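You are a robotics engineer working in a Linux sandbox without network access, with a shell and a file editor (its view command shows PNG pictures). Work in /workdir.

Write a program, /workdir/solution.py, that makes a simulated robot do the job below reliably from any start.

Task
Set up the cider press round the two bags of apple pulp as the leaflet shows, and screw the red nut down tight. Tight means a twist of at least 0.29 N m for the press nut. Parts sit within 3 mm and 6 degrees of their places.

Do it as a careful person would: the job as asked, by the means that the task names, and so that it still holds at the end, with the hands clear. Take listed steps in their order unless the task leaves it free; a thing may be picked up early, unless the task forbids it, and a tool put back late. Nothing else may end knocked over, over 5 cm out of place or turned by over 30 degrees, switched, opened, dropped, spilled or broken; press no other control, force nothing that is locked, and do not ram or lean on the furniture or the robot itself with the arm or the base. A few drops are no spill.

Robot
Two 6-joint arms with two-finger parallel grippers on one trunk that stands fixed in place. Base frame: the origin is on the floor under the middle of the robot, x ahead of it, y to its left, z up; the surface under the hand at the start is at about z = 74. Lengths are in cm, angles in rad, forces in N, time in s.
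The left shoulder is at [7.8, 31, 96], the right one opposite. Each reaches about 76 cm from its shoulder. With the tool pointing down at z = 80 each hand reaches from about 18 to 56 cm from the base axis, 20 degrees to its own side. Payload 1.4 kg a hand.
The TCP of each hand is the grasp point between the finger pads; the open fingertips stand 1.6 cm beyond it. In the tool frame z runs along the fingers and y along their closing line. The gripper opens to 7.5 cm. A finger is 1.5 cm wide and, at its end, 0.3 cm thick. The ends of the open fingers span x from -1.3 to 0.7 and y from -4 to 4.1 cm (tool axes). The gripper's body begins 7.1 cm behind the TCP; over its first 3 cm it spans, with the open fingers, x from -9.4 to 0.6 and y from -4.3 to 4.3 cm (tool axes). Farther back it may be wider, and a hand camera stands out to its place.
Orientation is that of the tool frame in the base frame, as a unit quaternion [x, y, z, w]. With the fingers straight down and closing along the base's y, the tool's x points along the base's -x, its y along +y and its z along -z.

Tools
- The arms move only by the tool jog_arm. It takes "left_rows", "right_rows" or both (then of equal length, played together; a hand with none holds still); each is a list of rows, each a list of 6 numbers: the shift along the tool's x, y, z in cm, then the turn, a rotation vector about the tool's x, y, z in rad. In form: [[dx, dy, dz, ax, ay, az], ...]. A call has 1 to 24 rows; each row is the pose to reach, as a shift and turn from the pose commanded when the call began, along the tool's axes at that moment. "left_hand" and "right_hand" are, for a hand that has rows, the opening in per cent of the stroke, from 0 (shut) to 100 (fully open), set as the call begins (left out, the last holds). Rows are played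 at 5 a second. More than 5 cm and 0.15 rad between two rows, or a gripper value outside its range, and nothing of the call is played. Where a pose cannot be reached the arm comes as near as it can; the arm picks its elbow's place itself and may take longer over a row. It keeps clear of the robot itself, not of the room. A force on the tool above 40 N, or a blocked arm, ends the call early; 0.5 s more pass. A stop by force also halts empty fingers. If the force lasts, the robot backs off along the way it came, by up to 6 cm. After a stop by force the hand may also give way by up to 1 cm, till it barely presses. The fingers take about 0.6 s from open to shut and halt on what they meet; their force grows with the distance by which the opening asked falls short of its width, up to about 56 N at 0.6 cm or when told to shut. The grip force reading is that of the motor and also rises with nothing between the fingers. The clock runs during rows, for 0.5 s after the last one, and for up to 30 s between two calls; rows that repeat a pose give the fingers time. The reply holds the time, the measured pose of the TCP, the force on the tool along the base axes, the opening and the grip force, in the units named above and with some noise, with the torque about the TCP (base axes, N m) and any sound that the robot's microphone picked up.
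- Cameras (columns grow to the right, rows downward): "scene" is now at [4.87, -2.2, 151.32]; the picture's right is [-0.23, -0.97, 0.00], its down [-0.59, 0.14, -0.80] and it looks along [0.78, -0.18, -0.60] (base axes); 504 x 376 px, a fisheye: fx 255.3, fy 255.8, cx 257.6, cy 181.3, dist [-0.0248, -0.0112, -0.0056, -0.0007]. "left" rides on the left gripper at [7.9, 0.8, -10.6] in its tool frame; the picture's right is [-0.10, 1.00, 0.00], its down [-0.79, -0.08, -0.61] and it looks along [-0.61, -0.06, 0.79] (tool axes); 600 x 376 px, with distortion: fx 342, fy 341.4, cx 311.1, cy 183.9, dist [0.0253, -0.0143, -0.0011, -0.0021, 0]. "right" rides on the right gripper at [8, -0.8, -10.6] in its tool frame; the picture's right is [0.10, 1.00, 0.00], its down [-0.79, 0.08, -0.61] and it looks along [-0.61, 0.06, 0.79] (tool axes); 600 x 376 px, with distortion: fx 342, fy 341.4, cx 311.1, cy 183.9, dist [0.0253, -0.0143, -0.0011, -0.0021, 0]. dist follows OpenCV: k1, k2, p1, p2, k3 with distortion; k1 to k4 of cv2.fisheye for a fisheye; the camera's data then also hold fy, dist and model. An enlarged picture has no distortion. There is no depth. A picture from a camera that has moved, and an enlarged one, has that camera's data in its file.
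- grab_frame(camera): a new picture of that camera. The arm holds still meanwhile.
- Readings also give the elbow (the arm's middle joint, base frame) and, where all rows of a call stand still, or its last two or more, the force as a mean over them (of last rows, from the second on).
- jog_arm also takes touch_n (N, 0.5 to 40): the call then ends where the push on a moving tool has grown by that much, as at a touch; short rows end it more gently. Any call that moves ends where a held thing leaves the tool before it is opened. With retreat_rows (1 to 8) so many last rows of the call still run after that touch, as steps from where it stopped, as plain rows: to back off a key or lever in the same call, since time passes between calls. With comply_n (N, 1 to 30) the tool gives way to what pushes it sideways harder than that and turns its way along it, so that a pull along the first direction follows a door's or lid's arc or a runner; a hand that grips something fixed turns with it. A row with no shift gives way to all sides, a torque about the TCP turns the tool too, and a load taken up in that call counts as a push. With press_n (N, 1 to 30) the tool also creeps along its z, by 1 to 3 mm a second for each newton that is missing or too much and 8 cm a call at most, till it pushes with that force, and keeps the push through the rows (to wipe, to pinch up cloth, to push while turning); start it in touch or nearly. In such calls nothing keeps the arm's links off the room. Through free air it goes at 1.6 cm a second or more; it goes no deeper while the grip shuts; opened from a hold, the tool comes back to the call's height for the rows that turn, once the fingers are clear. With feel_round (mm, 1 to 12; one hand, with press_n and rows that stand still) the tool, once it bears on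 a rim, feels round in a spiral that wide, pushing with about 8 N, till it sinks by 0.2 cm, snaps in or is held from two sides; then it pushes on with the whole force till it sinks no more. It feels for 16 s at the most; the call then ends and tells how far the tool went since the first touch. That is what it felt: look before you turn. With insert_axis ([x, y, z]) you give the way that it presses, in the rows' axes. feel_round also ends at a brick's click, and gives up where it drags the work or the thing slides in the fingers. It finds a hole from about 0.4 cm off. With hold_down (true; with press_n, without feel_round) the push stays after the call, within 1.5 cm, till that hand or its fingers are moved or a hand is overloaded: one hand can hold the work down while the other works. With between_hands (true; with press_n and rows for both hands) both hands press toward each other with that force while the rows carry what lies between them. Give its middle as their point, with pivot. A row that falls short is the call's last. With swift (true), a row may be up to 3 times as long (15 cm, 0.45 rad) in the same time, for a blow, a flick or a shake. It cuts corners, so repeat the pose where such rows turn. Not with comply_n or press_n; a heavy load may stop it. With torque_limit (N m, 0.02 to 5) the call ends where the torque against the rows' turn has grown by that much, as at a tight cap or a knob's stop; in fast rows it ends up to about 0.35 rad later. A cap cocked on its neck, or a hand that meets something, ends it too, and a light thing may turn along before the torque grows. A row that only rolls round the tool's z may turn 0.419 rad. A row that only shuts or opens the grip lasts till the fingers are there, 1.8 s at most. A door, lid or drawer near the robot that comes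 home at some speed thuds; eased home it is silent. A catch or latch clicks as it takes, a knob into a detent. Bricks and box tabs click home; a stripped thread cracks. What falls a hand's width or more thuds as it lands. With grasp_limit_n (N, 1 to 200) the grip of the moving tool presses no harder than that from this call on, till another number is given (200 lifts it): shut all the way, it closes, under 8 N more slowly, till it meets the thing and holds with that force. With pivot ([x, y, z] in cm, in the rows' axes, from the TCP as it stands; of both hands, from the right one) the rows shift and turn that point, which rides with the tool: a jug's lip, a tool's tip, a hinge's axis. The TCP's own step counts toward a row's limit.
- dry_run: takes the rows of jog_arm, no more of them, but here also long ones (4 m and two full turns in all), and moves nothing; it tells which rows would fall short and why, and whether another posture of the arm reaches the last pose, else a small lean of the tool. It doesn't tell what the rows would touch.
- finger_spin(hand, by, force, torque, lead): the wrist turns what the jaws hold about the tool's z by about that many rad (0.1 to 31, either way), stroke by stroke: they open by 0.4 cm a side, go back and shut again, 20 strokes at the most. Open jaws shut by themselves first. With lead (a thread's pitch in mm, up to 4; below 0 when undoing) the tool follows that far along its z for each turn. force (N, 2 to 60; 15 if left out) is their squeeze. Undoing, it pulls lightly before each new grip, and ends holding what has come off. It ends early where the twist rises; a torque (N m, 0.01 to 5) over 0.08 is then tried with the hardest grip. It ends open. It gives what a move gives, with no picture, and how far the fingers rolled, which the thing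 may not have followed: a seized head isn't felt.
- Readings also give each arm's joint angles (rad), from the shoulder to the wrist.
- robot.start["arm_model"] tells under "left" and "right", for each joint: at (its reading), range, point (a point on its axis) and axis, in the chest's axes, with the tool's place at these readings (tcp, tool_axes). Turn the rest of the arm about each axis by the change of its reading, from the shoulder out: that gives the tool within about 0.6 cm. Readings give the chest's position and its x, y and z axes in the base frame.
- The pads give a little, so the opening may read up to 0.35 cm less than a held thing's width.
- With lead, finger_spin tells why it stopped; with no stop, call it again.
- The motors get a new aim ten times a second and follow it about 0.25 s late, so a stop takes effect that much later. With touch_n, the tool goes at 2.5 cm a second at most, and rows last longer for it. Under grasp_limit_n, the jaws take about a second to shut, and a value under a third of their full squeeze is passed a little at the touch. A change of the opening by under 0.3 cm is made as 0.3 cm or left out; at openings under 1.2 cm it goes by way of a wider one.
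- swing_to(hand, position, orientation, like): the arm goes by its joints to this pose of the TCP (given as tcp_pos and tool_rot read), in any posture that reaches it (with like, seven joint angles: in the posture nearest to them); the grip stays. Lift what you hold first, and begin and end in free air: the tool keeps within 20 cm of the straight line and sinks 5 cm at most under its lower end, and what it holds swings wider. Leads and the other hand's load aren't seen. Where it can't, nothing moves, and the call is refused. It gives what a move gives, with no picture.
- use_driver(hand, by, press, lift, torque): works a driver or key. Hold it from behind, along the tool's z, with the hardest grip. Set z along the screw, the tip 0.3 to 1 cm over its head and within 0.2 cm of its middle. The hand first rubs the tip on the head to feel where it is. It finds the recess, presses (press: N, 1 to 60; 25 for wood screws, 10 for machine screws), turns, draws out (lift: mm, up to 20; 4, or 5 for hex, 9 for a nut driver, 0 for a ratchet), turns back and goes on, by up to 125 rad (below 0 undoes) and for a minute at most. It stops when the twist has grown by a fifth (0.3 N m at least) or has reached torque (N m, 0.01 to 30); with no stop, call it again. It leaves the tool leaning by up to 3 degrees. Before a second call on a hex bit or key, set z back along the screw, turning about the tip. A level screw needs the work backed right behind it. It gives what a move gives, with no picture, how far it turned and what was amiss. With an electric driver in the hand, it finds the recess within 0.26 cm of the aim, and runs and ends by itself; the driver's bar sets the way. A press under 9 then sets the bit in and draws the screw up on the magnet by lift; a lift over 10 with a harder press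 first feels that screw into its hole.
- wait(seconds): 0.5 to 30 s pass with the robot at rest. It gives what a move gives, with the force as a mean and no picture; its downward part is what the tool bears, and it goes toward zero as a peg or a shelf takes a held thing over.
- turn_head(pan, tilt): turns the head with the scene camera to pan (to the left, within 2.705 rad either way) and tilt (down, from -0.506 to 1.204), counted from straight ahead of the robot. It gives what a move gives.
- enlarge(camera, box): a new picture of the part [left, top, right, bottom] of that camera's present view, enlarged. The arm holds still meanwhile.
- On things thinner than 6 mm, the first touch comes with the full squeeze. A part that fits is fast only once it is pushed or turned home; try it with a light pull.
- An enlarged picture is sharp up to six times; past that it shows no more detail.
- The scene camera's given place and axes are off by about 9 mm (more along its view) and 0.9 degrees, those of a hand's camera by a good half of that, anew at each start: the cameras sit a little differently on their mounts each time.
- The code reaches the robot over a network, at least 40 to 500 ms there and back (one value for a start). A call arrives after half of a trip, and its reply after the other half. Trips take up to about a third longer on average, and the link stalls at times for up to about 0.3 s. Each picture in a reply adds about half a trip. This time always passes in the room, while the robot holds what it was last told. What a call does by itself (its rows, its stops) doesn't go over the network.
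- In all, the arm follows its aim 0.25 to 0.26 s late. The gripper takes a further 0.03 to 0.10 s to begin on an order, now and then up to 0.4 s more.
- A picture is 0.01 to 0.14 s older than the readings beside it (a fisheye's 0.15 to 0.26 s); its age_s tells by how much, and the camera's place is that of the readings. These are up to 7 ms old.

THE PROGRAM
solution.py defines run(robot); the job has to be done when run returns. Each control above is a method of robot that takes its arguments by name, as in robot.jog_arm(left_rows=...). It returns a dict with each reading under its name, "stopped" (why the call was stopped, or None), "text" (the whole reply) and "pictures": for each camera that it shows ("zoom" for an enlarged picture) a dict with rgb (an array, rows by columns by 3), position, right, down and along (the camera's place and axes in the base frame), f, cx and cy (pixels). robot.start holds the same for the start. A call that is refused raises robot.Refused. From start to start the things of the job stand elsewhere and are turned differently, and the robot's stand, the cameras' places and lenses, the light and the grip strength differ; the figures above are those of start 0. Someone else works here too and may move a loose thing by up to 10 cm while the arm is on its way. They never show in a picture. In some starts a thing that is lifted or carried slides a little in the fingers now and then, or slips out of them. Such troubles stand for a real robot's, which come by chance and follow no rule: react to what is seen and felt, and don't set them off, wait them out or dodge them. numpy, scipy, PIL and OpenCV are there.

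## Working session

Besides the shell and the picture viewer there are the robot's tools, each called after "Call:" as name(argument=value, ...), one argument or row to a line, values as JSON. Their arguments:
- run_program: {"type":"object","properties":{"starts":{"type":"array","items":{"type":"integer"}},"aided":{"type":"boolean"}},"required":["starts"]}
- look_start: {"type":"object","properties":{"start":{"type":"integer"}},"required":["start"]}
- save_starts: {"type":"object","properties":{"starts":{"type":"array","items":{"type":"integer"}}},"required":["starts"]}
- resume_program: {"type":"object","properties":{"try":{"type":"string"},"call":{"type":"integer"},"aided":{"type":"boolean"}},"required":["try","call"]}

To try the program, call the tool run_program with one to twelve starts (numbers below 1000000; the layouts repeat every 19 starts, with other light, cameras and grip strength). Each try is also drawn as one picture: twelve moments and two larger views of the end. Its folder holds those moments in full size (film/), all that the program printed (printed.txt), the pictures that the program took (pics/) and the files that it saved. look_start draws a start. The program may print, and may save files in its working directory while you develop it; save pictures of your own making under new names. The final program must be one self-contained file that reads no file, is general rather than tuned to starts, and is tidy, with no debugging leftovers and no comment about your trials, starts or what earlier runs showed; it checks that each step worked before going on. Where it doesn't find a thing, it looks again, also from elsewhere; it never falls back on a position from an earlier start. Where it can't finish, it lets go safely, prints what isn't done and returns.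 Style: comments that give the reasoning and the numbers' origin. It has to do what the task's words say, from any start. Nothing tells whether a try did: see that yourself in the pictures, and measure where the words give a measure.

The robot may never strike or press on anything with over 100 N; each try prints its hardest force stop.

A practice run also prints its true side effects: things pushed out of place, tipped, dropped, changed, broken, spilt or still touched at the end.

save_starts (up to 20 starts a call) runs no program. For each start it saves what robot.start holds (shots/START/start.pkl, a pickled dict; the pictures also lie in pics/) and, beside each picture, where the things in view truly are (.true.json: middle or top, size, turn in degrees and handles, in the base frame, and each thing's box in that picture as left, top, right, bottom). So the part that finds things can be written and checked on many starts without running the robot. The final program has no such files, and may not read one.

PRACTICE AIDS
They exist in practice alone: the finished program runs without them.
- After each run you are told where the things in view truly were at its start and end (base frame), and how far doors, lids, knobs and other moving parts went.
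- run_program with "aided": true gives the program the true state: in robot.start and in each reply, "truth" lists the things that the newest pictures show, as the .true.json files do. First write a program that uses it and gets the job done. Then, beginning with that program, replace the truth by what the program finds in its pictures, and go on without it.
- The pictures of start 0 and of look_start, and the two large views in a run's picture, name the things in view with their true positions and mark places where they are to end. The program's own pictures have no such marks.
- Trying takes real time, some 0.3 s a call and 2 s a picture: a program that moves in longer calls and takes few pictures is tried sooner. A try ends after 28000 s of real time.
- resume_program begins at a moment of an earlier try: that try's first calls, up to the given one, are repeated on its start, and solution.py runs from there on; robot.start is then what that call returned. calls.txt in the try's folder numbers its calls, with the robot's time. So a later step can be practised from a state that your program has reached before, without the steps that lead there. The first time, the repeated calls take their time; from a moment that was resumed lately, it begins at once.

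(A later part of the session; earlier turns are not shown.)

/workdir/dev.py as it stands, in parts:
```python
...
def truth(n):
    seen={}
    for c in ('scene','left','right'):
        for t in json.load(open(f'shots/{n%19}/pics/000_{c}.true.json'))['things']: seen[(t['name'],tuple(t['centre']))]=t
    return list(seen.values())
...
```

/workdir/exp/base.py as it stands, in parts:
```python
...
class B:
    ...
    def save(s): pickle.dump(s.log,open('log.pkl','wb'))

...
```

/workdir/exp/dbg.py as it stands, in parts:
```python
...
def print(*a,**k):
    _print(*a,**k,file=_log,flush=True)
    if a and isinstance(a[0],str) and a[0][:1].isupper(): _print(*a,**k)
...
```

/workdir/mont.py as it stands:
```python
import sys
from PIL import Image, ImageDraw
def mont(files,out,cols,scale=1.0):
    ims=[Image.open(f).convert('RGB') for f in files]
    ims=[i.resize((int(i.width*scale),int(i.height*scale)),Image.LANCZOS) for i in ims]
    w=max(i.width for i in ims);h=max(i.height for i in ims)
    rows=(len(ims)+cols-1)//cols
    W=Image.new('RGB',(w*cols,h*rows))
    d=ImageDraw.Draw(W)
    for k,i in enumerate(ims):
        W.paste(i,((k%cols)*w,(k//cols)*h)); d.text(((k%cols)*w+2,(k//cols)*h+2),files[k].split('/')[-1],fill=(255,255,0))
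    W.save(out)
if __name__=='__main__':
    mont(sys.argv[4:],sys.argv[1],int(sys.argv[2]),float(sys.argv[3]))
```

View /workdir/pics/m.png

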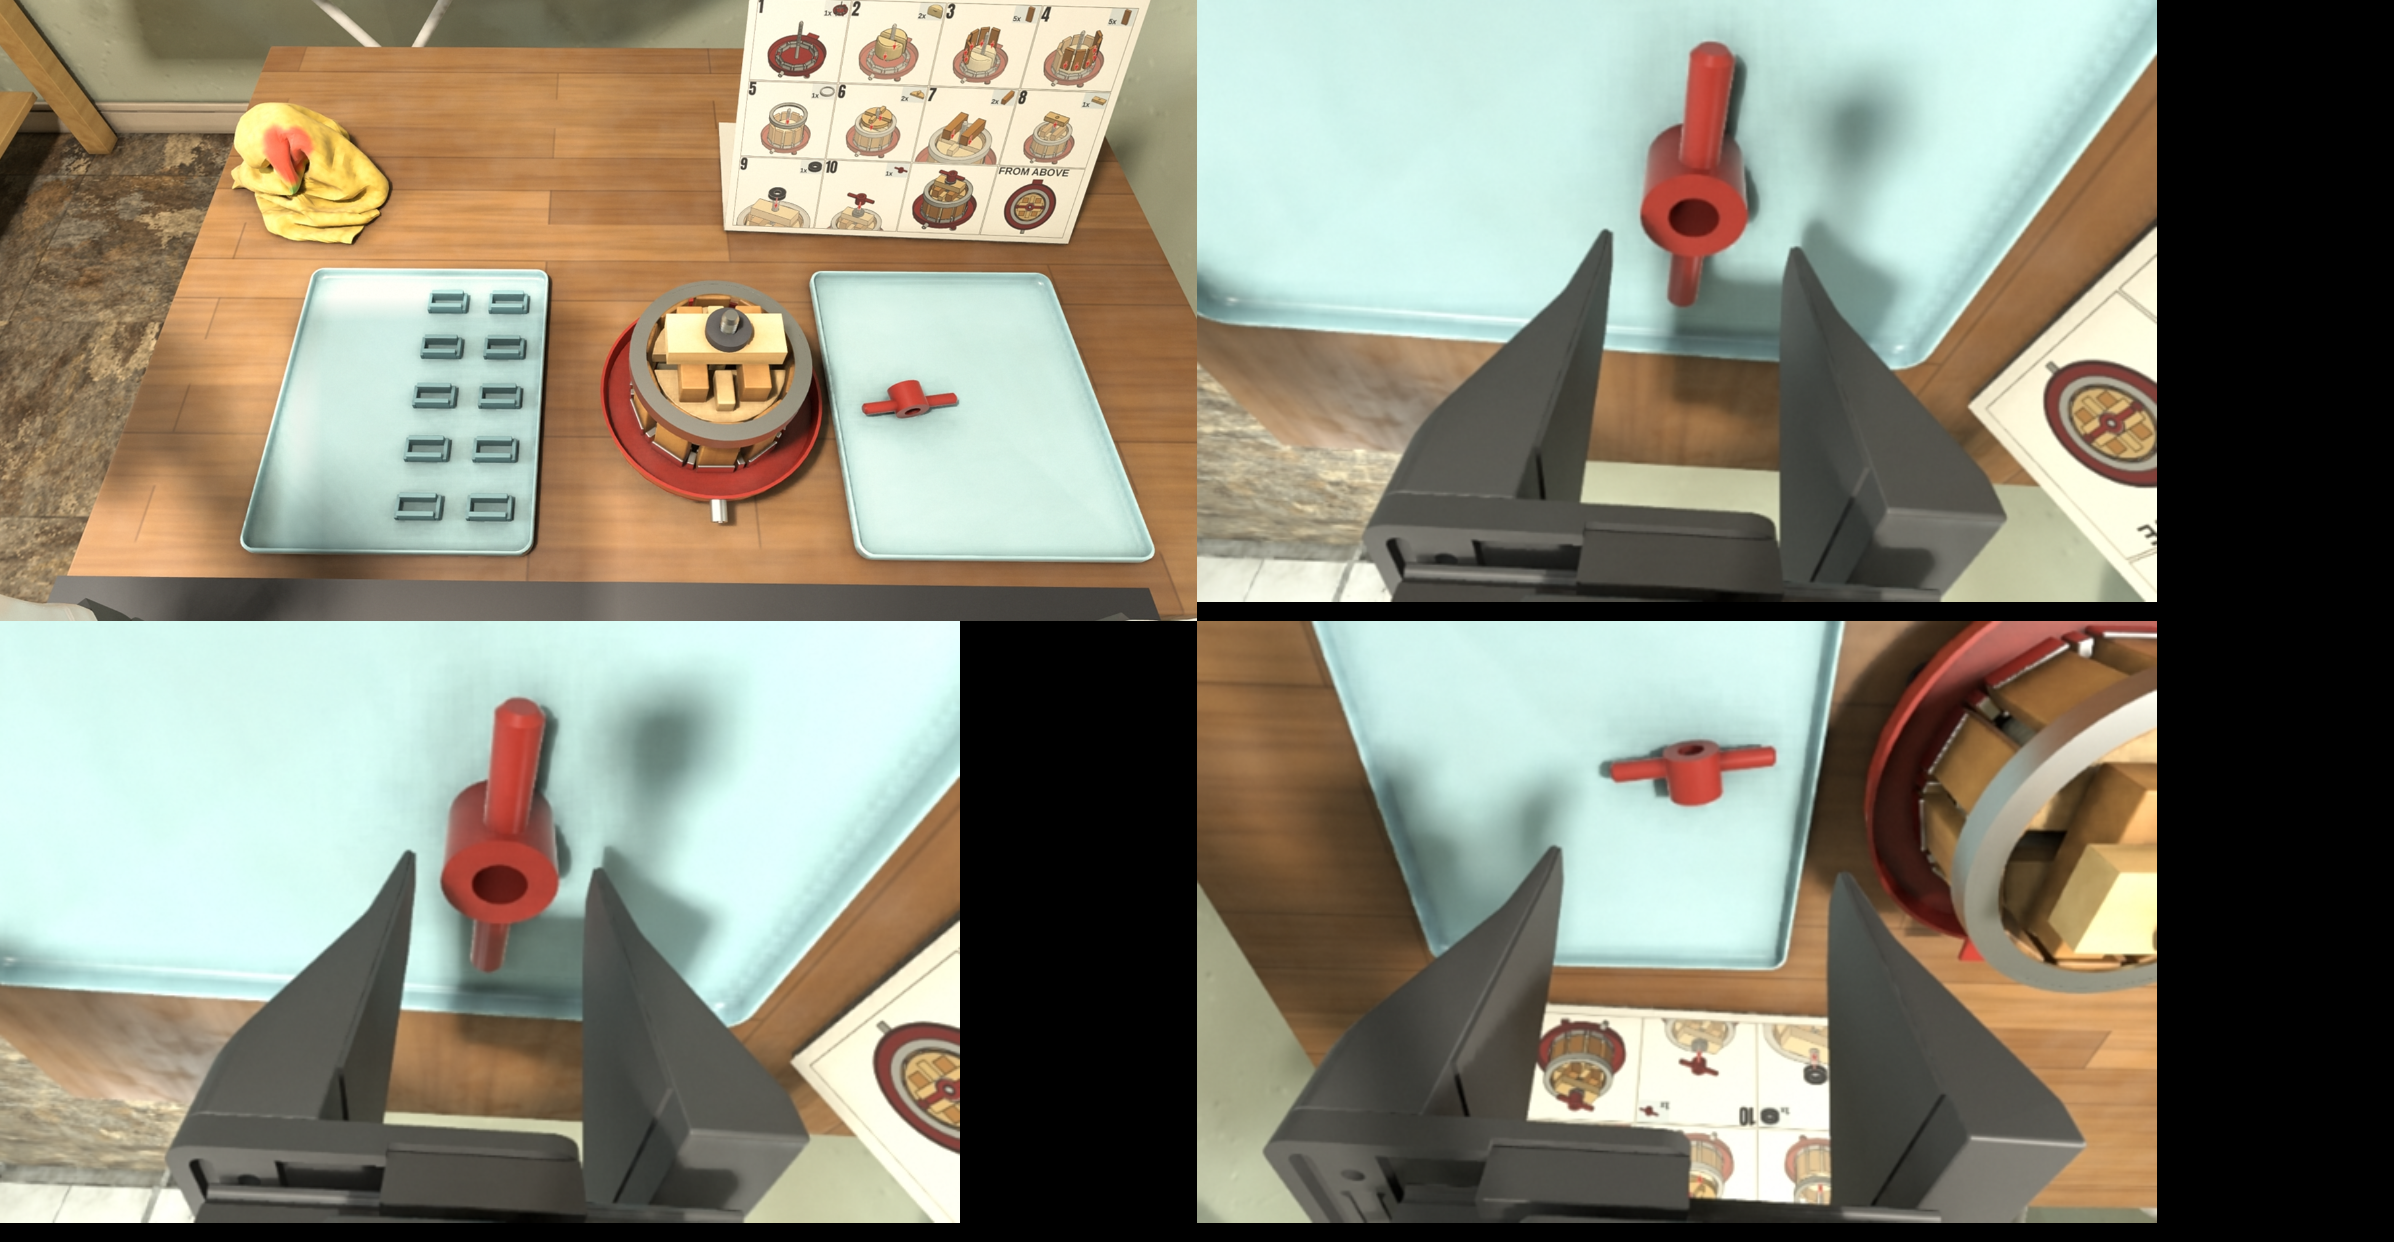

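```bash
cd /workdir; for r in runs/046_* runs/048_*; do echo $r; grep -h "review bag\|review half" $r/log.txt | sed 's/array//g; s/  */ /g' | tr '\n' ';'; echo; done; sed -n 20,112p runs/048_start144/log.txt | cut -c1-190
```

```text
runs/046_start133
 review bag [([ 0.19, 0.14, -0.05]), ([-0.21, 0.07, 0.02])]; review bag [([0.14, 0.03, 0. ]), ([ 0.2 , 0.14, -0.04])]; review bag [([0.16, 0.03, 0. ]), ([-0.09, -0.08, -0.09])]; review half board [([-0.11, -0.11, -0.02]), ([ 0.02, -0.05, -0.01])];
runs/046_start134
 review bag [([ 0.04, 0.18, -0.08]), ([ 0.07, -0.04, -0.04])]; review bag [([ 0.11, -0.05, -0.01]), ([ 0.04, -0.04, -0.04])]; review half board [([-0.04, 0.17, 0.08]), ([ 0.08, -0.07, -0.01])];
runs/046_start135
 review bag [([ 0.1 , 0.03, -0.07]), ([-0.02, -0.14, -0.06])]; review half board [([-0.02, -0.04, 0.01]), ([0.01, 0.11, 0.02])];
runs/046_start136
 review bag [([-0.03, 0.02, -0.11]), ([-0.12, 0. , -0.05])]; review half board [([-0.03, -0.13, 0.05]), ([-0.04, 0. , -0.01])];
runs/046_start138
 review bag [([ 0.02, 0. , -0.08]), ([ 0.04, 0.19, -0.07])]; review bag [([ 0.05, 0.02, -0.08]), ([ 0.19, 0.07, -0.02])]; review bag [([ 0.15, 0.01, -0.08]), ([ 0.11, -0.03, -0.03])]; review half board [([ 0.06, -0.03, -0.02]), ([-0.14, 0.03, -0.05])];
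runs/046_start141
 review bag [([-0.04, 0.04, -0.05]), ([ 0.01, -0.13, -0.04])]; review half board [([-0.04, -0.04, 0.06]), ([ 0.08, -0.03, 0.02])];
runs/046_start142
 review bag [([ 0.14, 0.02, -0.07]), ([-0.14, -0.11, -0.03])]; review bag [([ 0.14, 0.02, -0.07]), ([ 0.16, -0.05, 0.03])]; review bag [([ 0.11, 0.03, -0.07]), ([-0.32, 0.06, -0.02])]; review bag [([ 0.12, 0.03, -0.07]), ([-0.13, -0.2 , -0.07])]; review half board [([0.08, 0.19, 0.08]), ([-0.06, 0.01, -0. ])];
runs/046_start146
 review bag [([ 0.16, 0.27, -0.06]), ([-0.09, 0.08, -0.05])]; review bag [([0.18, 0.03, 0. ]), ([-0.11, 0.09, -0.05])]; review bag [([ 0.07, -0.04, -0.03]), ([-0.07, 0.1 , -0.05])]; review half board [([-0.06, -0.04, 0. ]), ([ 0.03, 0. , -0.04])];
runs/048_start144
 review bag [([ 0.17, -0.09, -0.09]), ([ 0. , -0.11, 0.01])]; review bag [([ 0.18, -0.1 , 0.02]), ([-0.06, -0.14, 0.01])]; review bag [([ 0.18, -0.14, -0. ]), ([-0.08, -0.08, -0. ])]; review bag [([ 0.12, -0.11, 0.01]), ([-0.05, -0.06, -0. ])]; review half board [([-0.08, -0.03, 0. ]), ([-0.06, 0.13, 0.03])];
     1.91 2.17 lag 0.26 [-0.02  0.07] [ 1.5 -1.4 -1.6] 
     1.66 2.00 lag 0.34 [0.04 0.05] [ 2.4 -1.2 -2.9] 
     1.41 1.96 lag 0.55 [-0.17 -0.02] [ 3.9 -3.6 -3.3] 
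     1.16 1.77 lag 0.61 [-0.06 -0.01] [-4.2  1.1 -2.3] 
     0.91 1.78 lag 0.87 [-0.11  0.14] [ 0.  -0.2 -1.9] 
     0.66 1.54 lag 0.88 [-0.14  0.14] [ 0.   0.1 -1.9] 
     0.41 1.31 lag 0.89 [-0.07  0.05] [ 0.4  0.6 -2.4] 
     0.16 0.98 lag 0.82 [ 0.03 -0.03] [ 0.7  0.9 -2.8] 
     -0.09 0.82 lag 0.91 [-0.01 -0.01] [ 0.6 -0.2 -2. ] 
     -0.34 0.65 lag 0.99 [ 0.02 -0.  ] [ 0.4  0.2 -1.8] 
     -0.59 0.30 lag 0.88 [-0.01 -0.03] [ 2.6 -1.1 -1.9] 
   lower -> 0.30 (end 0.47 entry -inf) [-0.01 -0.03 -0.3   0.08  0.79 -0.15] [ 2.6 -1.1 -1.9]
  L12 c80 t152 l 0.71 0.77 hand [-0.07 -0.13  0.04 -0.01 -0.07  0.07] bag [ 0.02 -0.02  0.02 -0.06  0.03 -0.2 ] [0.03 0.03 0.05]
  L13 c89 t164 l 0.81 0.82 hand [-0.19 -0.09  0.07  0.08  0.08  0.03] bag [ 0.11 -0.1  -0.09 -0.14  0.26 -1.59] [0.03 0.03 0.04]
   rests [ 0.11 -0.1  -0.09 -0.14  0.26 -1.58]
  placed bag 0.15 cm 1.6 deg
== state 89 fill bag real 225 cpu 80
plan bag left 5.5 0.7 False [42.69 28.74 77.65] -> [31.67 -0.79 77.25] False
  L14 c103 t200 l 0.97 0.91 hand [ 0.11 -0.02  0.01 -0.09  0.14 -0.09] bag [ 0.09 -0.05  0.03  0.01 -0.02 -1.33] [0.12 0.12 0.12]
  L15 c105 t203 l 0.99 0.87 hand [ 0.01  0.03  0.04 -0.    0.   -0.  ] bag [-0.04 -0.03 -0.04  0.01 -0.03 -0.2 ] [0.09 0.09 0.09]
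   gripped 4.79 of 4.85 lean 0 [-0.04  0.    0.03  0.    0.04  0.  ]
  L16 c122 t234 l 1.00 0.85 hand [ 0.08 -0.08  0.12  0.16  0.04  0.06] bag [-0.01  0.03  0.03 -0.48  0.54 -0.33] [0.03 0.02 0.06]
  L17 c126 t238 l 0.97 0.87 hand [ 0.02  0.02  0.01 -0.01 -0.05 -0.  ] bag [-0.   -0.    0.01 -0.06 -0.04 -0.01] [0.03 0.02 0.05]
     0.58 0.60 lag 0.02 [-0.02  0.01] [-1.1 -0.3 -2.1] 
     0.33 0.43 lag 0.09 [-0.01 -0.01] [ 0.5  0.5 -1.8] 
     0.08 0.19 lag 0.11 [-0.03  0.03] [ 1.  -0.4 -2.1] 
     -0.17 -0.01 lag 0.16 [-0.01  0.05] [-0.3 -0.5 -0.6] 
     -0.42 -0.03 lag 0.39 [-0.04  0.03] [-0.8 -0.6 -0.5] 
     -0.67 -0.09 lag 0.58 [0.03 0.08] [-0.2  0.8  2.9] 
     -0.92 -0.08 lag 0.84 [-0.02  0.03] [-1.1  1.3  2.9] 
   lower -> -0.08 (end -0.70 entry -inf) [-0.02  0.03  0.08  0.5   0.02  0.15] [-1.1  1.3  2.9]
  L18 c141 t254 l 0.97 0.87 hand [ 0.    0.06  0.02  0.02 -0.02  0.07] bag [ 0.06 -0.05  0.02 -0.09 -0.04 -0.08] [0.06 0.04 0.08]
   rests [ 0.06 -0.05  0.02 -0.09 -0.04 -0.07]
  placed bag 0.08 cm 0.1 deg
plan bag right 3.4 3.4 False [31.75 -0.78 77.27] -> [ 42.11 -11.07  80.58] True
  L19 c149 t283 r 1.00 0.88 hand [-0.06  0.02  0.1   0.19  0.06 -0.17] bag [-0.26  0.01 -0.01  0.05  0.07  0.4 ] [0.07 0.05 0.08]
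  L20 c151 t285 r 0.98 0.85 hand [-0.   -0.03  0.04 -0.01 -0.06 -0.05] bag [-0.01  0.01  0.01  0.12  0.12 -0.07] [0.06 0.05 0.07]
   gripped 4.44 of 4.30 lean 0 [-0.01  0.   -0.09  0.    0.43  0.  ]
  L21 c164 t305 r 0.94 0.84 hand [-0.08  0.03  0.02 -0.12  0.03 -0.04] bag [ 0.04 -0.01  0.04  0.99  0.54  0.32] [0.03 0.02 0.04]
  L22 c168 t308 r 1.00 0.75 hand [-0.06 -0.01  0.03 -0.01 -0.06  0.02] bag [-0.    0.01  0.03  0.37 -0.12 -0.06] [0.03 0.02 0.04]
     1.87 1.82 lag -0.05 [0.15 0.09] [ 0.6  0.1 -2.7] 
     1.62 1.77 lag 0.15 [0.08 0.03] [-0.4  0.4 -2.3] 
     1.37 1.68 lag 0.31 [-0.05  0.  ] [-0.3 -0.4 -2.4] 
     1.12 1.37 lag 0.25 [-0.02 -0.08] [-4.  -3.  -2.9] 
     0.87 1.17 lag 0.30 [-0.07 -0.01] [ 0.4  0.4 -3.5] 
     0.62 0.97 lag 0.35 [-0.01 -0.12] [ 0.6 -0.5 -1.3] 
     0.37 0.77 lag 0.40 [-0.04  0.04] [ 0.5  0.  -2.4] 
     0.12 0.55 lag 0.43 [-0.02  0.02] [ 0.2  0.  -2. ] 
     -0.13 0.22 lag 0.35 [0.   0.09] [-0.1  0.2 -2.1] 
   lower -> 0.22 (end 0.47 entry -inf) [ 0.    0.09 -0.22 -0.93  0.55  0.08] [-0.1  0.2 -2.1]
  L23 c185 t325 r 0.97 0.76 hand [ 0.14 -0.1   0.01 -0.04 -0.02  0.15] bag [ 0.    0.    0.01  0.17 -0.14  0.  ] [0.03 0.02 0.04]
  L24 c195 t336 r 0.98 0.83 hand [-0.02 -0.03 -0.01 -0.1   0.09  0.03] bag [-0.07 -0.13  0.    0.2  -0.05  0.23] [0.04 0.03 0.06]
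   rests [-0.07 -0.13  0.    0.2  -0.05  0.23]
  placed bag 0.15 cm 0.3 deg
  review bag [array([ 0.17, -0.09, -0.09]), array([ 0.  , -0.11,  0.01])]
plan bag right 4.9 4.9 False [ 48.85 -10.91  80.49] -> [ 48.92 -10.74  80.58] True
  L25 c204 t365 r 1.00 0.88 hand [-0.1   0.05 -0.06 -0.18 -0.15  0.17] bag [-0.02 -0.05  0.   -0.02  0.02  0.21] [0.07 0.04 0.04]
  L26 c206 t368 r 0.98 0.86 hand [-0.01 -0.    0.01 -0.06 -0.01  0.09] bag [-0.01 -0.01  0.01 -0.06 -0.    0.03] [0.05 0.03 0.05]
   gripped 4.13 of 3.95 lean 0 [ 0.01  0.    0.04  0.   -0.07  0.  ]
  L27 c217 t379 r 0.98 0.82 hand [-0.03 -0.06  0.01 -0.09 -0.01 -0.04] bag [-0.05 -0.05  0.08  0.7   0.43 -0.06] [0.03 0.05 0.06]
  L28 c228 t392 r 0.98 0.87 hand [-0.01  0.03 -0.   -0.13 -0.06  0.  ] bag [ 0.12 -0.08  0.02  0.39  0.26  0.08] [0.04 0.04 0.06]
   rests [ 0.12 -0.08  0.02  0.39  0.26  0.08]
  placed bag 0.15 cm 0.5 deg
  review bag [array([ 0.18, -0.1 ,  0.02]), array([-0.06, -0.14,  0.01])]
plan bag right 4.5 4.5 False [ 48.83 -10.92  80.6 ] -> [ 48.92 -10.74  80.58] True
  L29 c235 t416 r 0.96 0.86 hand [-0.07  0.01 -0.03 -0.22 -0.11  0.01] bag [-0.07  0.03  0.   -0.01  0.06  0.51] [0.06 0.04 0.06]
  L30 c237 t419 r 0.98 0.87 hand [0.01 0.01 0.01 0.07 0.02 0.09] bag [-0.   -0.01 -0.    0.04  0.04  0.23] [0.05 0.03 0.06]
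   gripped 4.13 of 3.95 lean 1 [0.09 0.   0.07 0.   0.22 0.  ]
  L31 c245 t427 r 0.96 0.83 hand [-0.02 -0.01 -0.01 -0.07  0.03 -0.05] bag [ 0.05 -0.05  0.03  0.48 -0.05  0.11] [0.03 0.05 0.06]
  L32 c256 t441 r 1.00 0.87 hand [ 0.18 -0.07  0.09  0.07 -0.05 -0.1 ] bag [ 0.11 -0.11 -0.    0.35  0.26 -0.31] [0.04 0.04 0.06]
   rests [ 0.11 -0.11 -0.    0.35  0.26 -0.31]
  placed bag 0.15 cm 0.5 deg
plan bag right 4.5 4.5 False [ 42.24 -11.12  80.59] -> [ 42.1  -11.06  80.58] True
  L33 c265 t469 r 0.96 0.83 hand [-0.03 -0.11  0.   -0.17  0.02 -0.08] bag [ 0.04 -0.04 -0.   -0.    0.05 -0.15] [0.07 0.03 0.06]
  L34 c267 t472 r 0.98 0.75 hand [-0.04  0.03  0.02  0.06  0.07  0.01] bag [ 0.01  0.02 -0.   -0.03  0.04  0.25] [0.06 0.03 0.06]
   gripped 4.17 of 3.95 lean 0 [-0.01  0.   -0.02  0.   -0.02  0.  ]
  L35 c276 t481 r 1.00 0.79 hand [ 0.01 -0.    0.02  0.04  0.01  0.01] bag [-0.06 -0.06  0.02  0.71 -0.25  0.26] [0.04 0.02 0.04]
  L36 c285 t491 r 0.96 0.84 hand [-0.06 -0.01  0.04 -0.25 -0.   -0.04] bag [-0.09 -0.1  -0.    0.15  0.16 -0.34] [0.04 0.03 0.06]
   rests [-0.09 -0.1  -0.    0.15  0.15 -0.34]
  placed bag 0.13 cm 0.4 deg
  review bag [array([ 0.18, -0.14, -0.  ]), array([-0.08, -0.08, -0.  ])]
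plan bag right 4.6 4.6 False [ 48.8  -10.93  80.58] -> [ 48.92 -10.74  80.58] True
  L37 c294 t522 r 0.98 0.87 hand [-0.03  0.03 -0.03 -0.12  0.01  0.06] bag [-0.05  0.03 -0.   -0.02  0.06  0.64] [0.06 0.03 0.06]
  L38 c296 t524 r 1.00 0.86 hand [-0.03 -0.02  0.01 -0.07 -0.04  0.04] bag [-0.03 -0.01  0.    0.02  0.    0.23] [0.05 0.03 0.06]
   gripped 4.13 of 3.95 lean 1 [0.07 0.   0.02 0.   0.   0.  ]
  L39 c304 t533 r 1.00 0.85 hand [-0.03  0.07  0.01  0.05  0.1   0.01] bag [ 0.02 -0.09  0.    0.19 -0.13  0.29] [0.03 0.03 0.05]
  L40 c319 t550 r 1.00 0.87 hand [-0.01 -0.06  0.02 -0.06 -0.12 -0.03] bag [ 0.06 -0.1   0.01  0.4   0.23 -0.33] [0.04 0.04 0.06]
   rests [ 0.06 -0.1   0.01  0.4   0.22 -0.33]
  placed bag 0.12 cm 0.6 deg
  review bag [array([ 0.12, -0.11,  0.01]), array([-0.05, -0.06, -0.  ])]
== state 322 fill stave real 669 cpu 175
plan stave right 3.9 3.9 False [30.06  9.01 78.74] -> [ 52.64 -10.58  81.8 ] True
  L41 c327 t573 r 0.84 0.89 hand [ 0.06 -0.13 -0.    0.06  0.13 -0.02] stave [0.01 0.03 0.05 0.02 0.   3.64] [0.29 0.09 0.15]
```

```bash
cd /workdir; grep -H "^true (0\|^true (4" runs/*/log.txt | tail -50 | cut -c1-150; ls runs/*/truth.txt | xargs wc -l | awk '$1>0' | tail
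```

```text
runs/034_start96/log.txt:true (0, 1, 'bag') [-0.03 -0.09 -0.08] 0 0.0
runs/034_start96/log.txt:true (4, 0, 'half board') [-0.02 -0.13  0.01] 0 -2.0
runs/034_start96/log.txt:true (4, 1, 'half board') [-0.02 -0.03  0.01] 0 0.0
runs/034_start97/log.txt:true (0, 0, 'bag') [ 0.07 -0.09 -0.08] 0 0.0
runs/034_start97/log.txt:true (0, 1, 'bag') [ 0.15  0.12 -0.08] 0 0.0
runs/034_start97/log.txt:true (4, 1, 'half board') [0.04 0.17 0.01] 0 1.0
runs/034_start97/log.txt:true (4, 0, 'half board') [ 0.06 -0.13  0.01] 0 0.0
runs/034_start99/log.txt:true (0, 0, 'bag') [-0.1   0.   -0.08] 0 0.0
runs/034_start99/log.txt:true (0, 1, 'bag') [ 0.   -0.1  -0.08] 0 0.0
runs/034_start99/log.txt:true (4, 0, 'half board') [ 0.1  -0.14  0.01] 0 0.0
runs/034_start99/log.txt:true (4, 1, 'half board') [-0.1   0.06  0.01] 0 0.0
runs/038_start108/log.txt:true (0, 0, 'bag') [-0.05  0.21  0.02] 0 1.0
runs/039_start108/log.txt:true (0, 0, 'bag') [-0.11  0.2   0.02] 0 1.0
runs/040_start108/log.txt:true (0, 0, 'bag') [-0.11  0.2   0.02] 0 1.0
runs/041_start119/log.txt:true (0, 1, 'bag') [ 0.04  0.02 -0.08] 0 0.0
runs/041_start119/log.txt:true (0, 0, 'bag') [-0.14 -0.2  -0.08] 0 -1.0
runs/041_start119/log.txt:true (4, 1, 'half board') [-0.07 -0.03  0.01] 0 0.0
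runs/041_start119/log.txt:true (4, 0, 'half board') [0.02 0.08 0.01] 0 0.0
runs/041_start122/log.txt:true (0, 0, 'bag') [-0.1   0.1  -0.08] 0 1.0
runs/041_start122/log.txt:true (0, 1, 'bag') [ 0.   -0.2  -0.08] 0 1.0
runs/041_start122/log.txt:true (4, 0, 'half board') [-0.1  -0.04  0.01] 0 0.0
runs/041_start122/log.txt:true (4, 1, 'half board') [0.1  0.06 0.01] 0 0.0
runs/041_start126/log.txt:true (0, 0, 'bag') [-0.    0.1  -0.08] 0 0.0
runs/041_start126/log.txt:true (0, 1, 'bag') [ 0.   -0.2  -0.08] 0 2.0
runs/041_start126/log.txt:true (4, 1, 'half board') [ 0.   -0.04  0.01] 0 1.0
runs/041_start126/log.txt:true (4, 0, 'half board') [-0.1   0.06  0.01] 0 1.0
runs/041_start127/log.txt:true (0, 0, 'bag') [-0.1   0.    0.02] 0 0.0
runs/041_start127/log.txt:true (0, 1, 'bag') [ 0.11 -0.08  0.02] 0 0.0
runs/041_start128/log.txt:true (0, 0, 'bag') [ 0.1   0.   -0.08] 0 0.0
runs/041_start128/log.txt:true (0, 1, 'bag') [-0.1  -0.1  -0.08] 0 0.0
runs/041_start128/log.txt:true (4, 0, 'half board') [ 0.   -0.04  0.01] 0 0.0
runs/041_start128/log.txt:true (4, 1, 'half board') [0.1  0.06 0.01] 0 0.0
runs/041_start130/log.txt:true (0, 0, 'bag') [ 0.07 -0.1  -0.08] 0 0.0
runs/041_start130/log.txt:true (0, 1, 'bag') [-0.03 -0.09 -0.08] 0 1.0
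runs/041_start130/log.txt:true (4, 1, 'half board') [-0.01  0.07  0.01] 0 0.0
runs/041_start130/log.txt:true (4, 0, 'half board') [-0.02 -0.03  0.01] 0 0.0
runs/041_start131/log.txt:true (0, 0, 'bag') [ 0.06  0.01 -0.08] 0 0.0
runs/041_start131/log.txt:true (0, 1, 'bag') [ 0.07 -0.09 -0.08] 0 0.0
runs/041_start131/log.txt:true (4, 0, 'half board') [-0.04 -0.03  0.01] 0 0.0
runs/041_start131/log.txt:true (4, 1, 'half board') [0.04 0.17 0.01] 0 0.0
runs/042_start127/log.txt:true (0, 0, 'bag') [-0.1   0.    0.02] 0 0.0
runs/042_start127/log.txt:true (0, 1, 'bag') [ 0.11 -0.08  0.02] 0 0.0
runs/043_start127/log.txt:true (0, 0, 'bag') [-0.1   0.    0.02] 0 0.0
runs/043_start127/log.txt:true (0, 1, 'bag') [ 0.11 -0.08  0.02] 0 0.0
runs/044_start127/log.txt:true (0, 0, 'bag') [-0.1   0.    0.02] 0 0.0
runs/044_start127/log.txt:true (0, 1, 'bag') [ 0.11 -0.08  0.02] 0 0.0
runs/045_start127/log.txt:true (0, 0, 'bag') [-0.1   0.   -0.08] 0 0.0
runs/045_start127/log.txt:true (0, 1, 'bag') [ 0.11 -0.08 -0.08] 0 0.0
runs/045_start127/log.txt:true (4, 0, 'half board') [-0.01 -0.03  0.01] 0 0.0
runs/045_start127/log.txt:true (4, 1, 'half board') [-0.01  0.07  0.01] 0 0.0
     1286 runs/041_start126/truth.txt
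      904 runs/041_start127/truth.txt
     1520 runs/041_start128/truth.txt
     1596 runs/041_start130/truth.txt
     1449 runs/041_start131/truth.txt
      108 runs/042_start127/truth.txt
       83 runs/043_start127/truth.txt
       46 runs/044_start127/truth.txt
      879 runs/045_start127/truth.txt
    54478 total
```

```bash
cd /workdir; cat > exp/t63.py <<'E'
import json,glob,numpy as np
np.set_printoptions(precision=2,suppress=True,linewidth=190)
for f in sorted(glob.glob('runs/0[34]*/truth.txt')):
    L=[json.loads(l) for l in open(f) if l.endswith('\n')]
    if len(L)<600: continue
    seq={0:[],1:[]}; pan=None
    for c,T in L:
        p=[t for t in T if t['name']=='press pan']
        if p: pan=p[0]
        if not pan: continue
        a=np.radians(pan['yaw']); R=np.array([[np.cos(a),np.sin(a)],[-np.sin(a),np.cos(a)]])
        n=sum(1 for t in T if 'stave' in t['name'] and abs(np.linalg.norm(np.subtract(t['centre'],pan['centre'])[:2])-7.1)<0.4 and t['centre'][2]<82)
        for t in T:
            if 'bag' in t['name'] and abs(t['centre'][2]-80.5)<0.15:
                d=R@np.subtract(t['centre'],pan['centre'])[:2]; k=int(d[1]<0); d=d*(1-2*k)-[0,3.4]
                if np.linalg.norm(d)<1 and (not seq[k] or np.abs(seq[k][-1][2]-d).max()>0.03): seq[k].append((c,n,d))
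    print(f[5:-10],*['|'+' '.join('%d(%d):%.2f,%.2f'%(c,n,*d) for c,n,d in seq[k][-3:]) for k in (0,1)])
E
python3 exp/t63.py
```

```text
034_start100 |294(0):0.32,0.25 300(0):0.03,0.12 1521(10):0.04,0.02 |133(0):0.15,-0.07 145(0):0.03,0.12
034_start102 |93(0):0.02,0.10 |263(0):0.12,-0.00 770(9):0.12,-0.10 771(9):0.11,-0.30
034_start110 |908(9):-0.02,-0.19 909(9):-0.12,-0.20 1714(10):-0.18,-0.20 |248(0):-0.22,-0.31 261(0):-0.14,-0.00 1714(10):-0.20,-0.00
034_start113 |218(0):-0.08,-0.10 219(0):0.02,-0.10 230(0):-0.28,0.01 |355(0):-0.29,-0.19 358(0):-0.19,-0.19 366(0):0.02,-0.10
034_start96 |301(0):0.12,-0.10 302(0):0.07,-0.10 303(0):0.08,0.00 |301(0):-0.09,-0.29 302(0):-0.04,-0.29 342(0):-0.03,-0.09
034_start97 |120(0):-0.04,0.01 125(0):0.06,0.01 1207(10):0.07,-0.09 |300(0):-0.04,0.11 306(0):0.16,0.02 1207(10):0.15,0.12
034_start99 |190(0):-0.20,-0.00 199(0):0.00,-0.00 202(0):-0.10,-0.00 |311(0):0.00,-0.00 312(0):0.00,-0.10
041_start119 |1709(10):-0.14,-0.20 1815(10):-0.15,-0.10 1816(10):-0.14,-0.20 |1510(10):0.04,0.02 1815(10):0.05,-0.08 1831(10):0.04,0.02
041_start122 |124(0):-0.10,0.10 |184(0):0.00,-0.20
041_start123 |985(10):-0.14,0.02 988(10):-0.21,0.12 1277(10):-0.23,0.21 |286(0):-0.07,-0.09 984(10):0.17,-0.10 988(10):0.35,-0.19
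041_start126 |120(0):0.00,0.10 |179(0):0.00,-0.20
041_start127 |352(0):-0.10,0.00 361(0):-0.21,0.10 364(0):-0.10,0.00 |385(0):0.00,0.01 388(0):-0.11,0.10 392(0):0.11,-0.08
041_start128 |77(0):0.10,-0.00 |221(0):0.10,-0.20 226(0):0.00,-0.10 227(0):-0.10,-0.10
041_start130 |147(0):0.07,-0.10 |238(0):-0.03,-0.09
041_start131 |79(0):0.06,0.01 |130(0):0.07,-0.09
045_start127 |827(8):-0.10,0.00 |827(8):0.11,-0.08
```

```bash
cd /workdir; cat > exp/t64.py <<'E'
import glob,re
for f in sorted(glob.glob('runs/04[168]*/log.txt')):
    out=[];cur=None;w=0
    for l in open(f):
        if l.startswith('plan '): cur=l.split()[1]; direct=l.strip().endswith('True'); seq=''
        if cur=='stave' and l.rstrip().endswith(' w'): seq+='w'
        if cur=='stave' and 'lower ->' in l: seq+='.'
        if cur=='stave' and direct and (l.startswith('  placed') or l.startswith('Trouble')): out.append(seq+'!'*l.startswith('T'))
    print(f[5:-8],' '.join(out))
E
python3 exp/t64.py; awk '{print $1,$2,$4}' runs/047_start147/calls.txt | grep -c enlarge; cat runs/047_start147/printed.txt
```

```text
041_start119 ww. . w. w. . w. w. . . .
041_start122 . . . . . ! ! ! ! . . . . .
041_start123 ww. . . . . . ww. ww.ww. w. w.
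041_start126 w. w. . . . . . . . .
041_start127 w. ww. ww. w. w. ww. . . .
041_start128 . . . . . . ww. . . .
041_start130 . . . . . . . . . .
041_start131 . . . . . . . . . .
046_start133 w. ww. . . . . . . . .
046_start134 ww. . . . . . . . . .
046_start135 w. . w. w. . . w. . . .
046_start136 . w. . . . . . w. . . .
046_start138 . w. w. . . . w. w. . .
046_start141 . . . . . . ww. . . .
046_start142 ww. . . . . . ww. . ww. .
046_start146 ww. ww.w. ww. . . ww. w. ww. w. ww.ww.ww.ww.
048_start144 . ww.ww. . . . . . ww. w. .
140
Trouble: the stave doesn't go down into its place
Trouble: the stave doesn't go down into its place
Trouble: the block isn't where it was seen
The press is set up, and the nut holds against a twist of 0.45 N m.
```

```bash
cd /workdir; awk '/^plan stave/{n++} n>=10' runs/046_start146/log.txt | grep -v "lag .*\] $" | awk '/^plan hoop/{exit} {print}' | cut -c1-170 | tail -48; grep -h "rests" runs/046_start146/log.txt | sed -n 6,18p
```

```text
plan stave right 5.7 5.7 False [61.69  9.63 78.86] -> [ 39.38 -18.22  81.82] True
  L83 c745 t1296 r 0.91 0.91 hand [-0.   -0.    0.    0.01 -0.   -0.01] stave [-0.    0.02  0.    0.01  0.   -0.04] [0.28 0.17 0.11]
  L84 c748 t1299 r 0.97 0.97 hand [-0.04 -0.01 -0.02  0.   -0.01 -0.01] stave [ 0.01  0.01 -0.04 -0.02 -0.01  0.09] [0.23 0.16 0.09]
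   gripped 1.12 of 1.20 lean 60 [-0.02  0.   -0.04  0.    0.31  0.  ]
  L85 c764 t1328 r 0.98 0.77 hand [ 0.02  0.24 -0.1  -0.27 -0.04  0.08] stave [-0.04 -0.02  0.01 -0.16  0.14  0.12] [0.14 0.02 0.05]
  L86 c770 t1335 r 0.90 0.87 hand [ 0.    0.03  0.01 -0.05 -0.02  0.09] stave [-0.04  0.01 -0.01  0.08  0.13  0.01] [0.14 0.02 0.04]
     0.28 0.50 lag 0.22 [0.   0.08] [ 1.6  1.9 -0.2] w
   lower -> -0.06 (end -0.10 entry 1.57) [-0.01  0.05  0.06 -0.16 -0.49 -0.06] [-1.2  0.5  2.5]
  L87 c792 t1362 r 0.91 0.82 hand [ 0.03 -0.05  0.   -0.08 -0.09  0.03] stave [ 0.07 -0.03 -0.04 -0.   -0.14  1.33] [0.11 0.05 0.05]
   rests [-0.07  0.03 -0.04  0.    0.14  1.32]
  placed stave 0.07 cm 1.3 deg
== state 792 fill stave real 2166 cpu 373
plan stave left 30.9 10.9 True [77.05  2.75 78.46] -> None False
  L88 c798 t1398 l 0.99 0.99 hand [-0.07  0.05  0.03 -0.08 -0.06  0.03] stave [ 0.01  0.19 -0.02 -0.    0.   -0.14] [0.14 0.22 0.11]
  L89 c800 t1400 l 0.92 0.92 hand [-0.01 -0.02 -0.02 -0.05 -0.    0.04] stave [ 0.03 -0.03 -0.01  0.    0.   -0.  ] [0.11 0.16 0.09]
   gripped 3.72 of 4.72 lean 79 [ 0.05 -0.    0.02 -0.    0.37  0.  ]
   choose stave 31 [74.64  3.68 79.26] tilt 1 -> [76.01  4.35 78.97] tilt 22
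  L90 c807 t1410 l 0.96 0.96 hand [-0.01  0.07  0.01  0.03  0.   -0.04] stave [ 0.03  0.09 -0.04  0.6  -0.07 -0.01] [0.02 0.11 0.05]
plan stave left 12.6 12.6 False [20.22 44.97 98.11] -> [ 38.32 -13.95  81.87] True
  L91 c828 t1462 l 0.96 0.83 hand [ 0.06 -0.03 -0.04  0.2  -0.06  0.03] stave [ 0.05 -0.03  0.01  0.25 -0.3  -0.37] [0.02 0.08 0.03]
  L92 c831 t1466 l 0.94 0.85 hand [ 0.03 -0.09 -0.08  0.09  0.01  0.07] stave [ 0.02  0.03 -0.01  0.04 -0.23 -0.34] [0.02 0.07 0.03]
     0.20 1.98 lag 1.78 [-0.52  0.54] [ 0.8 -0.2  3. ] w
     0.20 1.97 lag 1.77 [-0.07  0.5 ] [0.1 2.8 2.4] w
   lower -> 1.97 (end -0.10 entry 1.57) [-0.07  0.5  -1.97  3.19  1.57 -0.54] [0.1 2.8 2.4]
  L93 c847 t1488 l 0.37 0.86 hand [ 0.02 -0.06 -0.03  0.23 -0.04  0.04] stave [ 0.04 -0.06 -0.   -0.14 -0.07  0.12] [0.03 0.08 0.04]
   choose stave 25 [ 38.2  -14.03  83.85] tilt 1 -> [ 37.47 -13.59  83.45] tilt 4
  L94 c847 t1488 l 0.97 0.89 hand [ 0.01 -0.01  0.    0.08 -0.01  0.02] stave [-0.   -0.   -0.   -0.06 -0.03 -0.1 ] [0.02 0.05 0.03]
     0.77 1.32 lag 0.55 [-0.19  0.24] [-0.4  0.2  0.3] w
     0.77 1.32 lag 0.55 [-0.05  0.14] [-0.2  0.8  0.3] w
   lower -> 1.32 (end -0.10 entry 1.57) [-0.05  0.14 -1.32  1.19  0.6   0.59] [-0.2  0.8  0.3]
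  L95 c864 t1518 l 0.72 0.81 hand [ 0.08 -0.   -0.06  0.07  0.04 -0.14] stave [ 0.06 -0.06 -0.01 -0.18 -0.42  0.3 ] [0.03 0.08 0.04]
     -0.21 1.29 lag 1.50 [-0.32  0.39] [ 2.3 -1.9 -1.4] w
     -0.21 1.27 lag 1.48 [-0.04  0.43] [ 1.  -0.7  0.2] w
   lower -> 1.27 (end -0.10 entry 1.57) [-0.04  0.43 -1.27  2.42  0.75  0.7 ] [ 1.  -0.7  0.2]
  L96 c885 t1548 l 0.43 0.78 hand [ 0.04 -0.04 -0.04  0.05  0.   -0.12] stave [ 0.03 -0.02 -0.02 -0.02 -0.04  0.03] [0.03 0.09 0.04]
   choose stave 25 [ 38.35 -13.92  83.95] tilt 0 -> [ 38.29 -13.65  83.97] tilt 5
  L97 c885 t1548 l 0.96 0.83 hand [ 0.01 -0.   -0.01  0.02 -0.02 -0.06] stave [-0.   -0.01  0.01 -0.1   0.06 -0.18] [0.03 0.11 0.05]
     0.22 1.29 lag 1.07 [-0.05  0.13] [-1.3  3.3  1.2] w
     -0.03 0.82 lag 0.84 [0.11 0.4 ] [-1.2  2.8  1.1] w
   lower -> -0.07 (end -0.10 entry 1.57) [0.01 0.37 0.07 2.63 0.42 0.58] [0.  0.  2.7]
  L98 c915 t1600 l 0.88 0.75 hand [-0.01  0.13  0.04 -0.07 -0.04  0.1 ] stave [ 0.03  0.02 -0.04 -0.12  0.16  1.12] [0.06 0.08 0.05]
   rests [ 0.03  0.02 -0.04 -0.12  0.16  1.11]
  placed stave 0.03 cm 1.1 deg
== state 915 fill hoop real 2489 cpu 435
   rests [ 0.   -0.03 -0.03 -0.02  0.33 -0.74]
   rests [-0.02 -0.06 -0.03  0.37  0.    1.04]
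   rests [ 0.03  0.02 -0.11  0.13 -0.1  -0.36]
   rests [-0.06 -0.02  0.02  0.09 -0.16 -0.4 ]
   rests [-0.05 -0.03  0.08 -0.21  0.05  0.46]
   rests [ 0.07 -0.06 -0.07 -0.07  0.14 -0.13]
   rests [-0.05  0.02 -0.07  0.36 -0.1  -0.05]
   rests [ 0.12 -0.07 -0.01  0.02  0.67  0.25]
   rests [ 0.02 -0.05 -0.02  0.1   0.13 -0.3 ]
   rests [-0.07  0.03 -0.04  0.    0.14  1.32]
   rests [ 0.03  0.02 -0.04 -0.12  0.16  1.11]
   rests [-0.06 -0.    0.01  0.11  0.03  0.18]
   rests [-0.08 -0.05  0.    0.57  0.3  -0.05]
```

```bash
cd /workdir; awk '$1+0>0{print $1,$4}' runs/047_start147/calls.txt | awk '{if($2=="enlarge"){e++; if(e==8)print "pano ends", $1} else e=0}'; ls runs/047_start147/pics | grep png | sort -n | awk -F_ '{printf "%s%s ", $1, substr($2,1,1)}'
```

```text
pano ends 13
pano ends 96
pano ends 391
pano ends 474
pano ends 1048
pano ends 1197
000l 000r 000s 008z 009z 010z 011z 012z 013z 014z 015z 019l 023l 027l 031z 035r 039r 043r 047z 052l 056l 068l 069z 072l 073z 092l 093z 102l 103z 108z 109z 110z 111z 112z 113z 114z 115z 119l 121l 134l 135z 138l 139z 155l 156z 163r 165r 181r 182z 185r 186z 202r 203z 211r 212z 218z 221l 223l 241l 242z 249l 250z 279l 280z 307l 308z 341l 342z 365l 366z 394l 395z 425z 426z 427z 428z 429z 431z 432z 433z 439l 440z 443l 444z 457l 458z 477l 478z 496l 497z 511z 512z 513z 514z 515z 516z 517z 518z 527l 528z 535l 536z 563l 564z 590l 591z 595l 598l 606l 607z 610l 611z 631l 632z 636l 638l 652l 653z 656l 657z 674l 675z 679l 681l 692l 693z 696l 697z 716l 717z 721l 723l 739l 740z 745l 746z 769l 770z 777r 779r 789r 790z 796r 797z 817r 818z 824l 826l 837l 838z 840l 841z 860l 861z 866l 869l 883l 884z 889l 890z 913l 914z 921l 923l 934l 935z 938l 939z 955l 956z 960l 962l 976l 977z 980l 981z 1003l 1004z 1009r 1011r 1023r 1024z 1027r 1028z 1042r 1043z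 1051r 1052z 1055z 1058r 1060r 1069r 1070z 1073r 1074z 1088r 1089z 1095r 1096z 1100z 1101z 1102z 1103z 1104z 1105z 1106z 1107z 1110r 1112r 1122r 1123z 1125r 1126z 1146r 1147z 1151r 1153r 1165r 1166z 1169r 1170z 1183r 1184z 1189r 1190z 1195z 1199r 1201r 1211r 1212z 1214r 1215z 1230r 1231z 1237r 1238z 1247l 1252z 1253z 1254z 1255z 1256z 1257z 1258z 1259z 1262r 1264r 1276r 1277z 1280r 1281z 1299r 1300z 1308r 1309z 1313z 1316r 1319r 1329r 1330z 1332r 1333z 1358r 1359z 1364r 1366r 1378r 1379z 1381r 1382z 1406r 1407z 1413r 1416r 1426r 1427z 1429r 1430z 1444r 1445z 1448r 1450r 1468r 1470r 1489l 1491l 1512r 1514r 1532r 1534r 1554l 1556l 1576l 1578l 1598r 1600r 1617r 1619r 1640l 1643l 1663l 1666l 1685r 1687r 1706r 1708r 1731l 1734l 1753l 1755l 1773l 1775l 1795r 1797r 1815l 1817l 
```

```bash
cd /workdir; python3 mont.py pics/m.png 4 0.62 runs/047_start147/pics/{223_left,249_left,307_left,394_left,250_zoom,308_zoom,395_zoom,497_zoom,527_left,535_left,563_left,564_zoom}.png
```

```text
(no output)
```

View /workdir/pics/m.png

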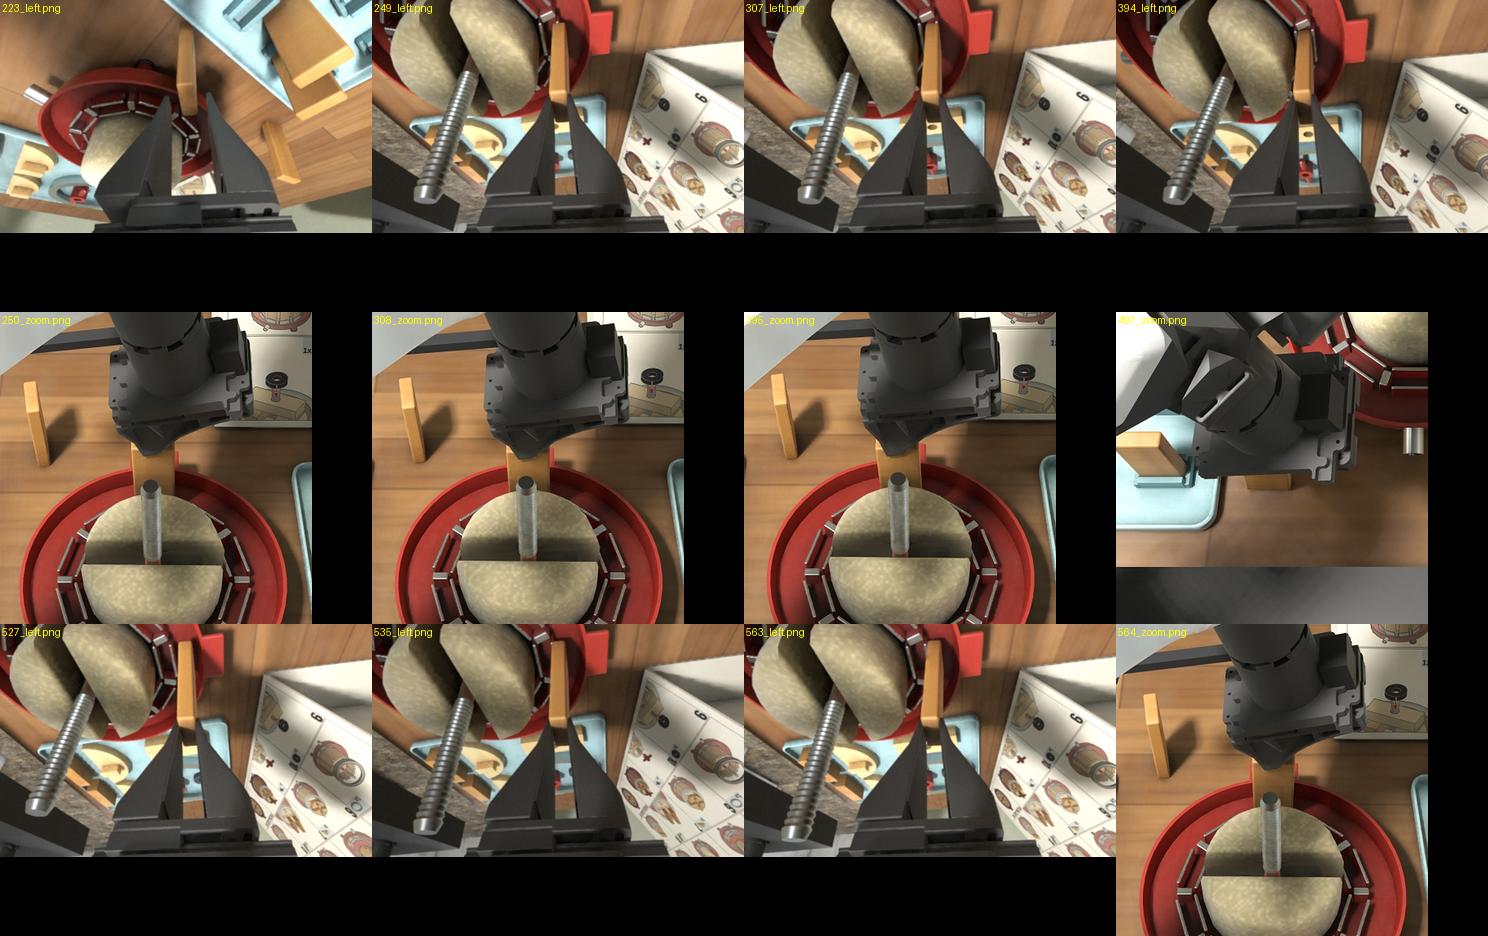

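```bash
cd /workdir; python3 - <<'E'
from PIL import Image
ims=[Image.open('runs/047_start147/pics/%s.png'%n).crop((150,0,420,220)).resize((675,550),Image.BICUBIC) for n in ('241_left','249_left','535_left')]
z=[Image.open('runs/047_start147/pics/%s.png'%n).crop((130,150,400,370)).resize((675,550),Image.BICUBIC) for n in ('242_zoom','250_zoom','536_zoom')]
W=Image.new('RGB',(675*3,1100))
for k,i in enumerate(ims+z): W.paste(i,(675*(k%3),550*(k//3)))
W.save('pics/m.png')
E
```

```text
(no output)
```

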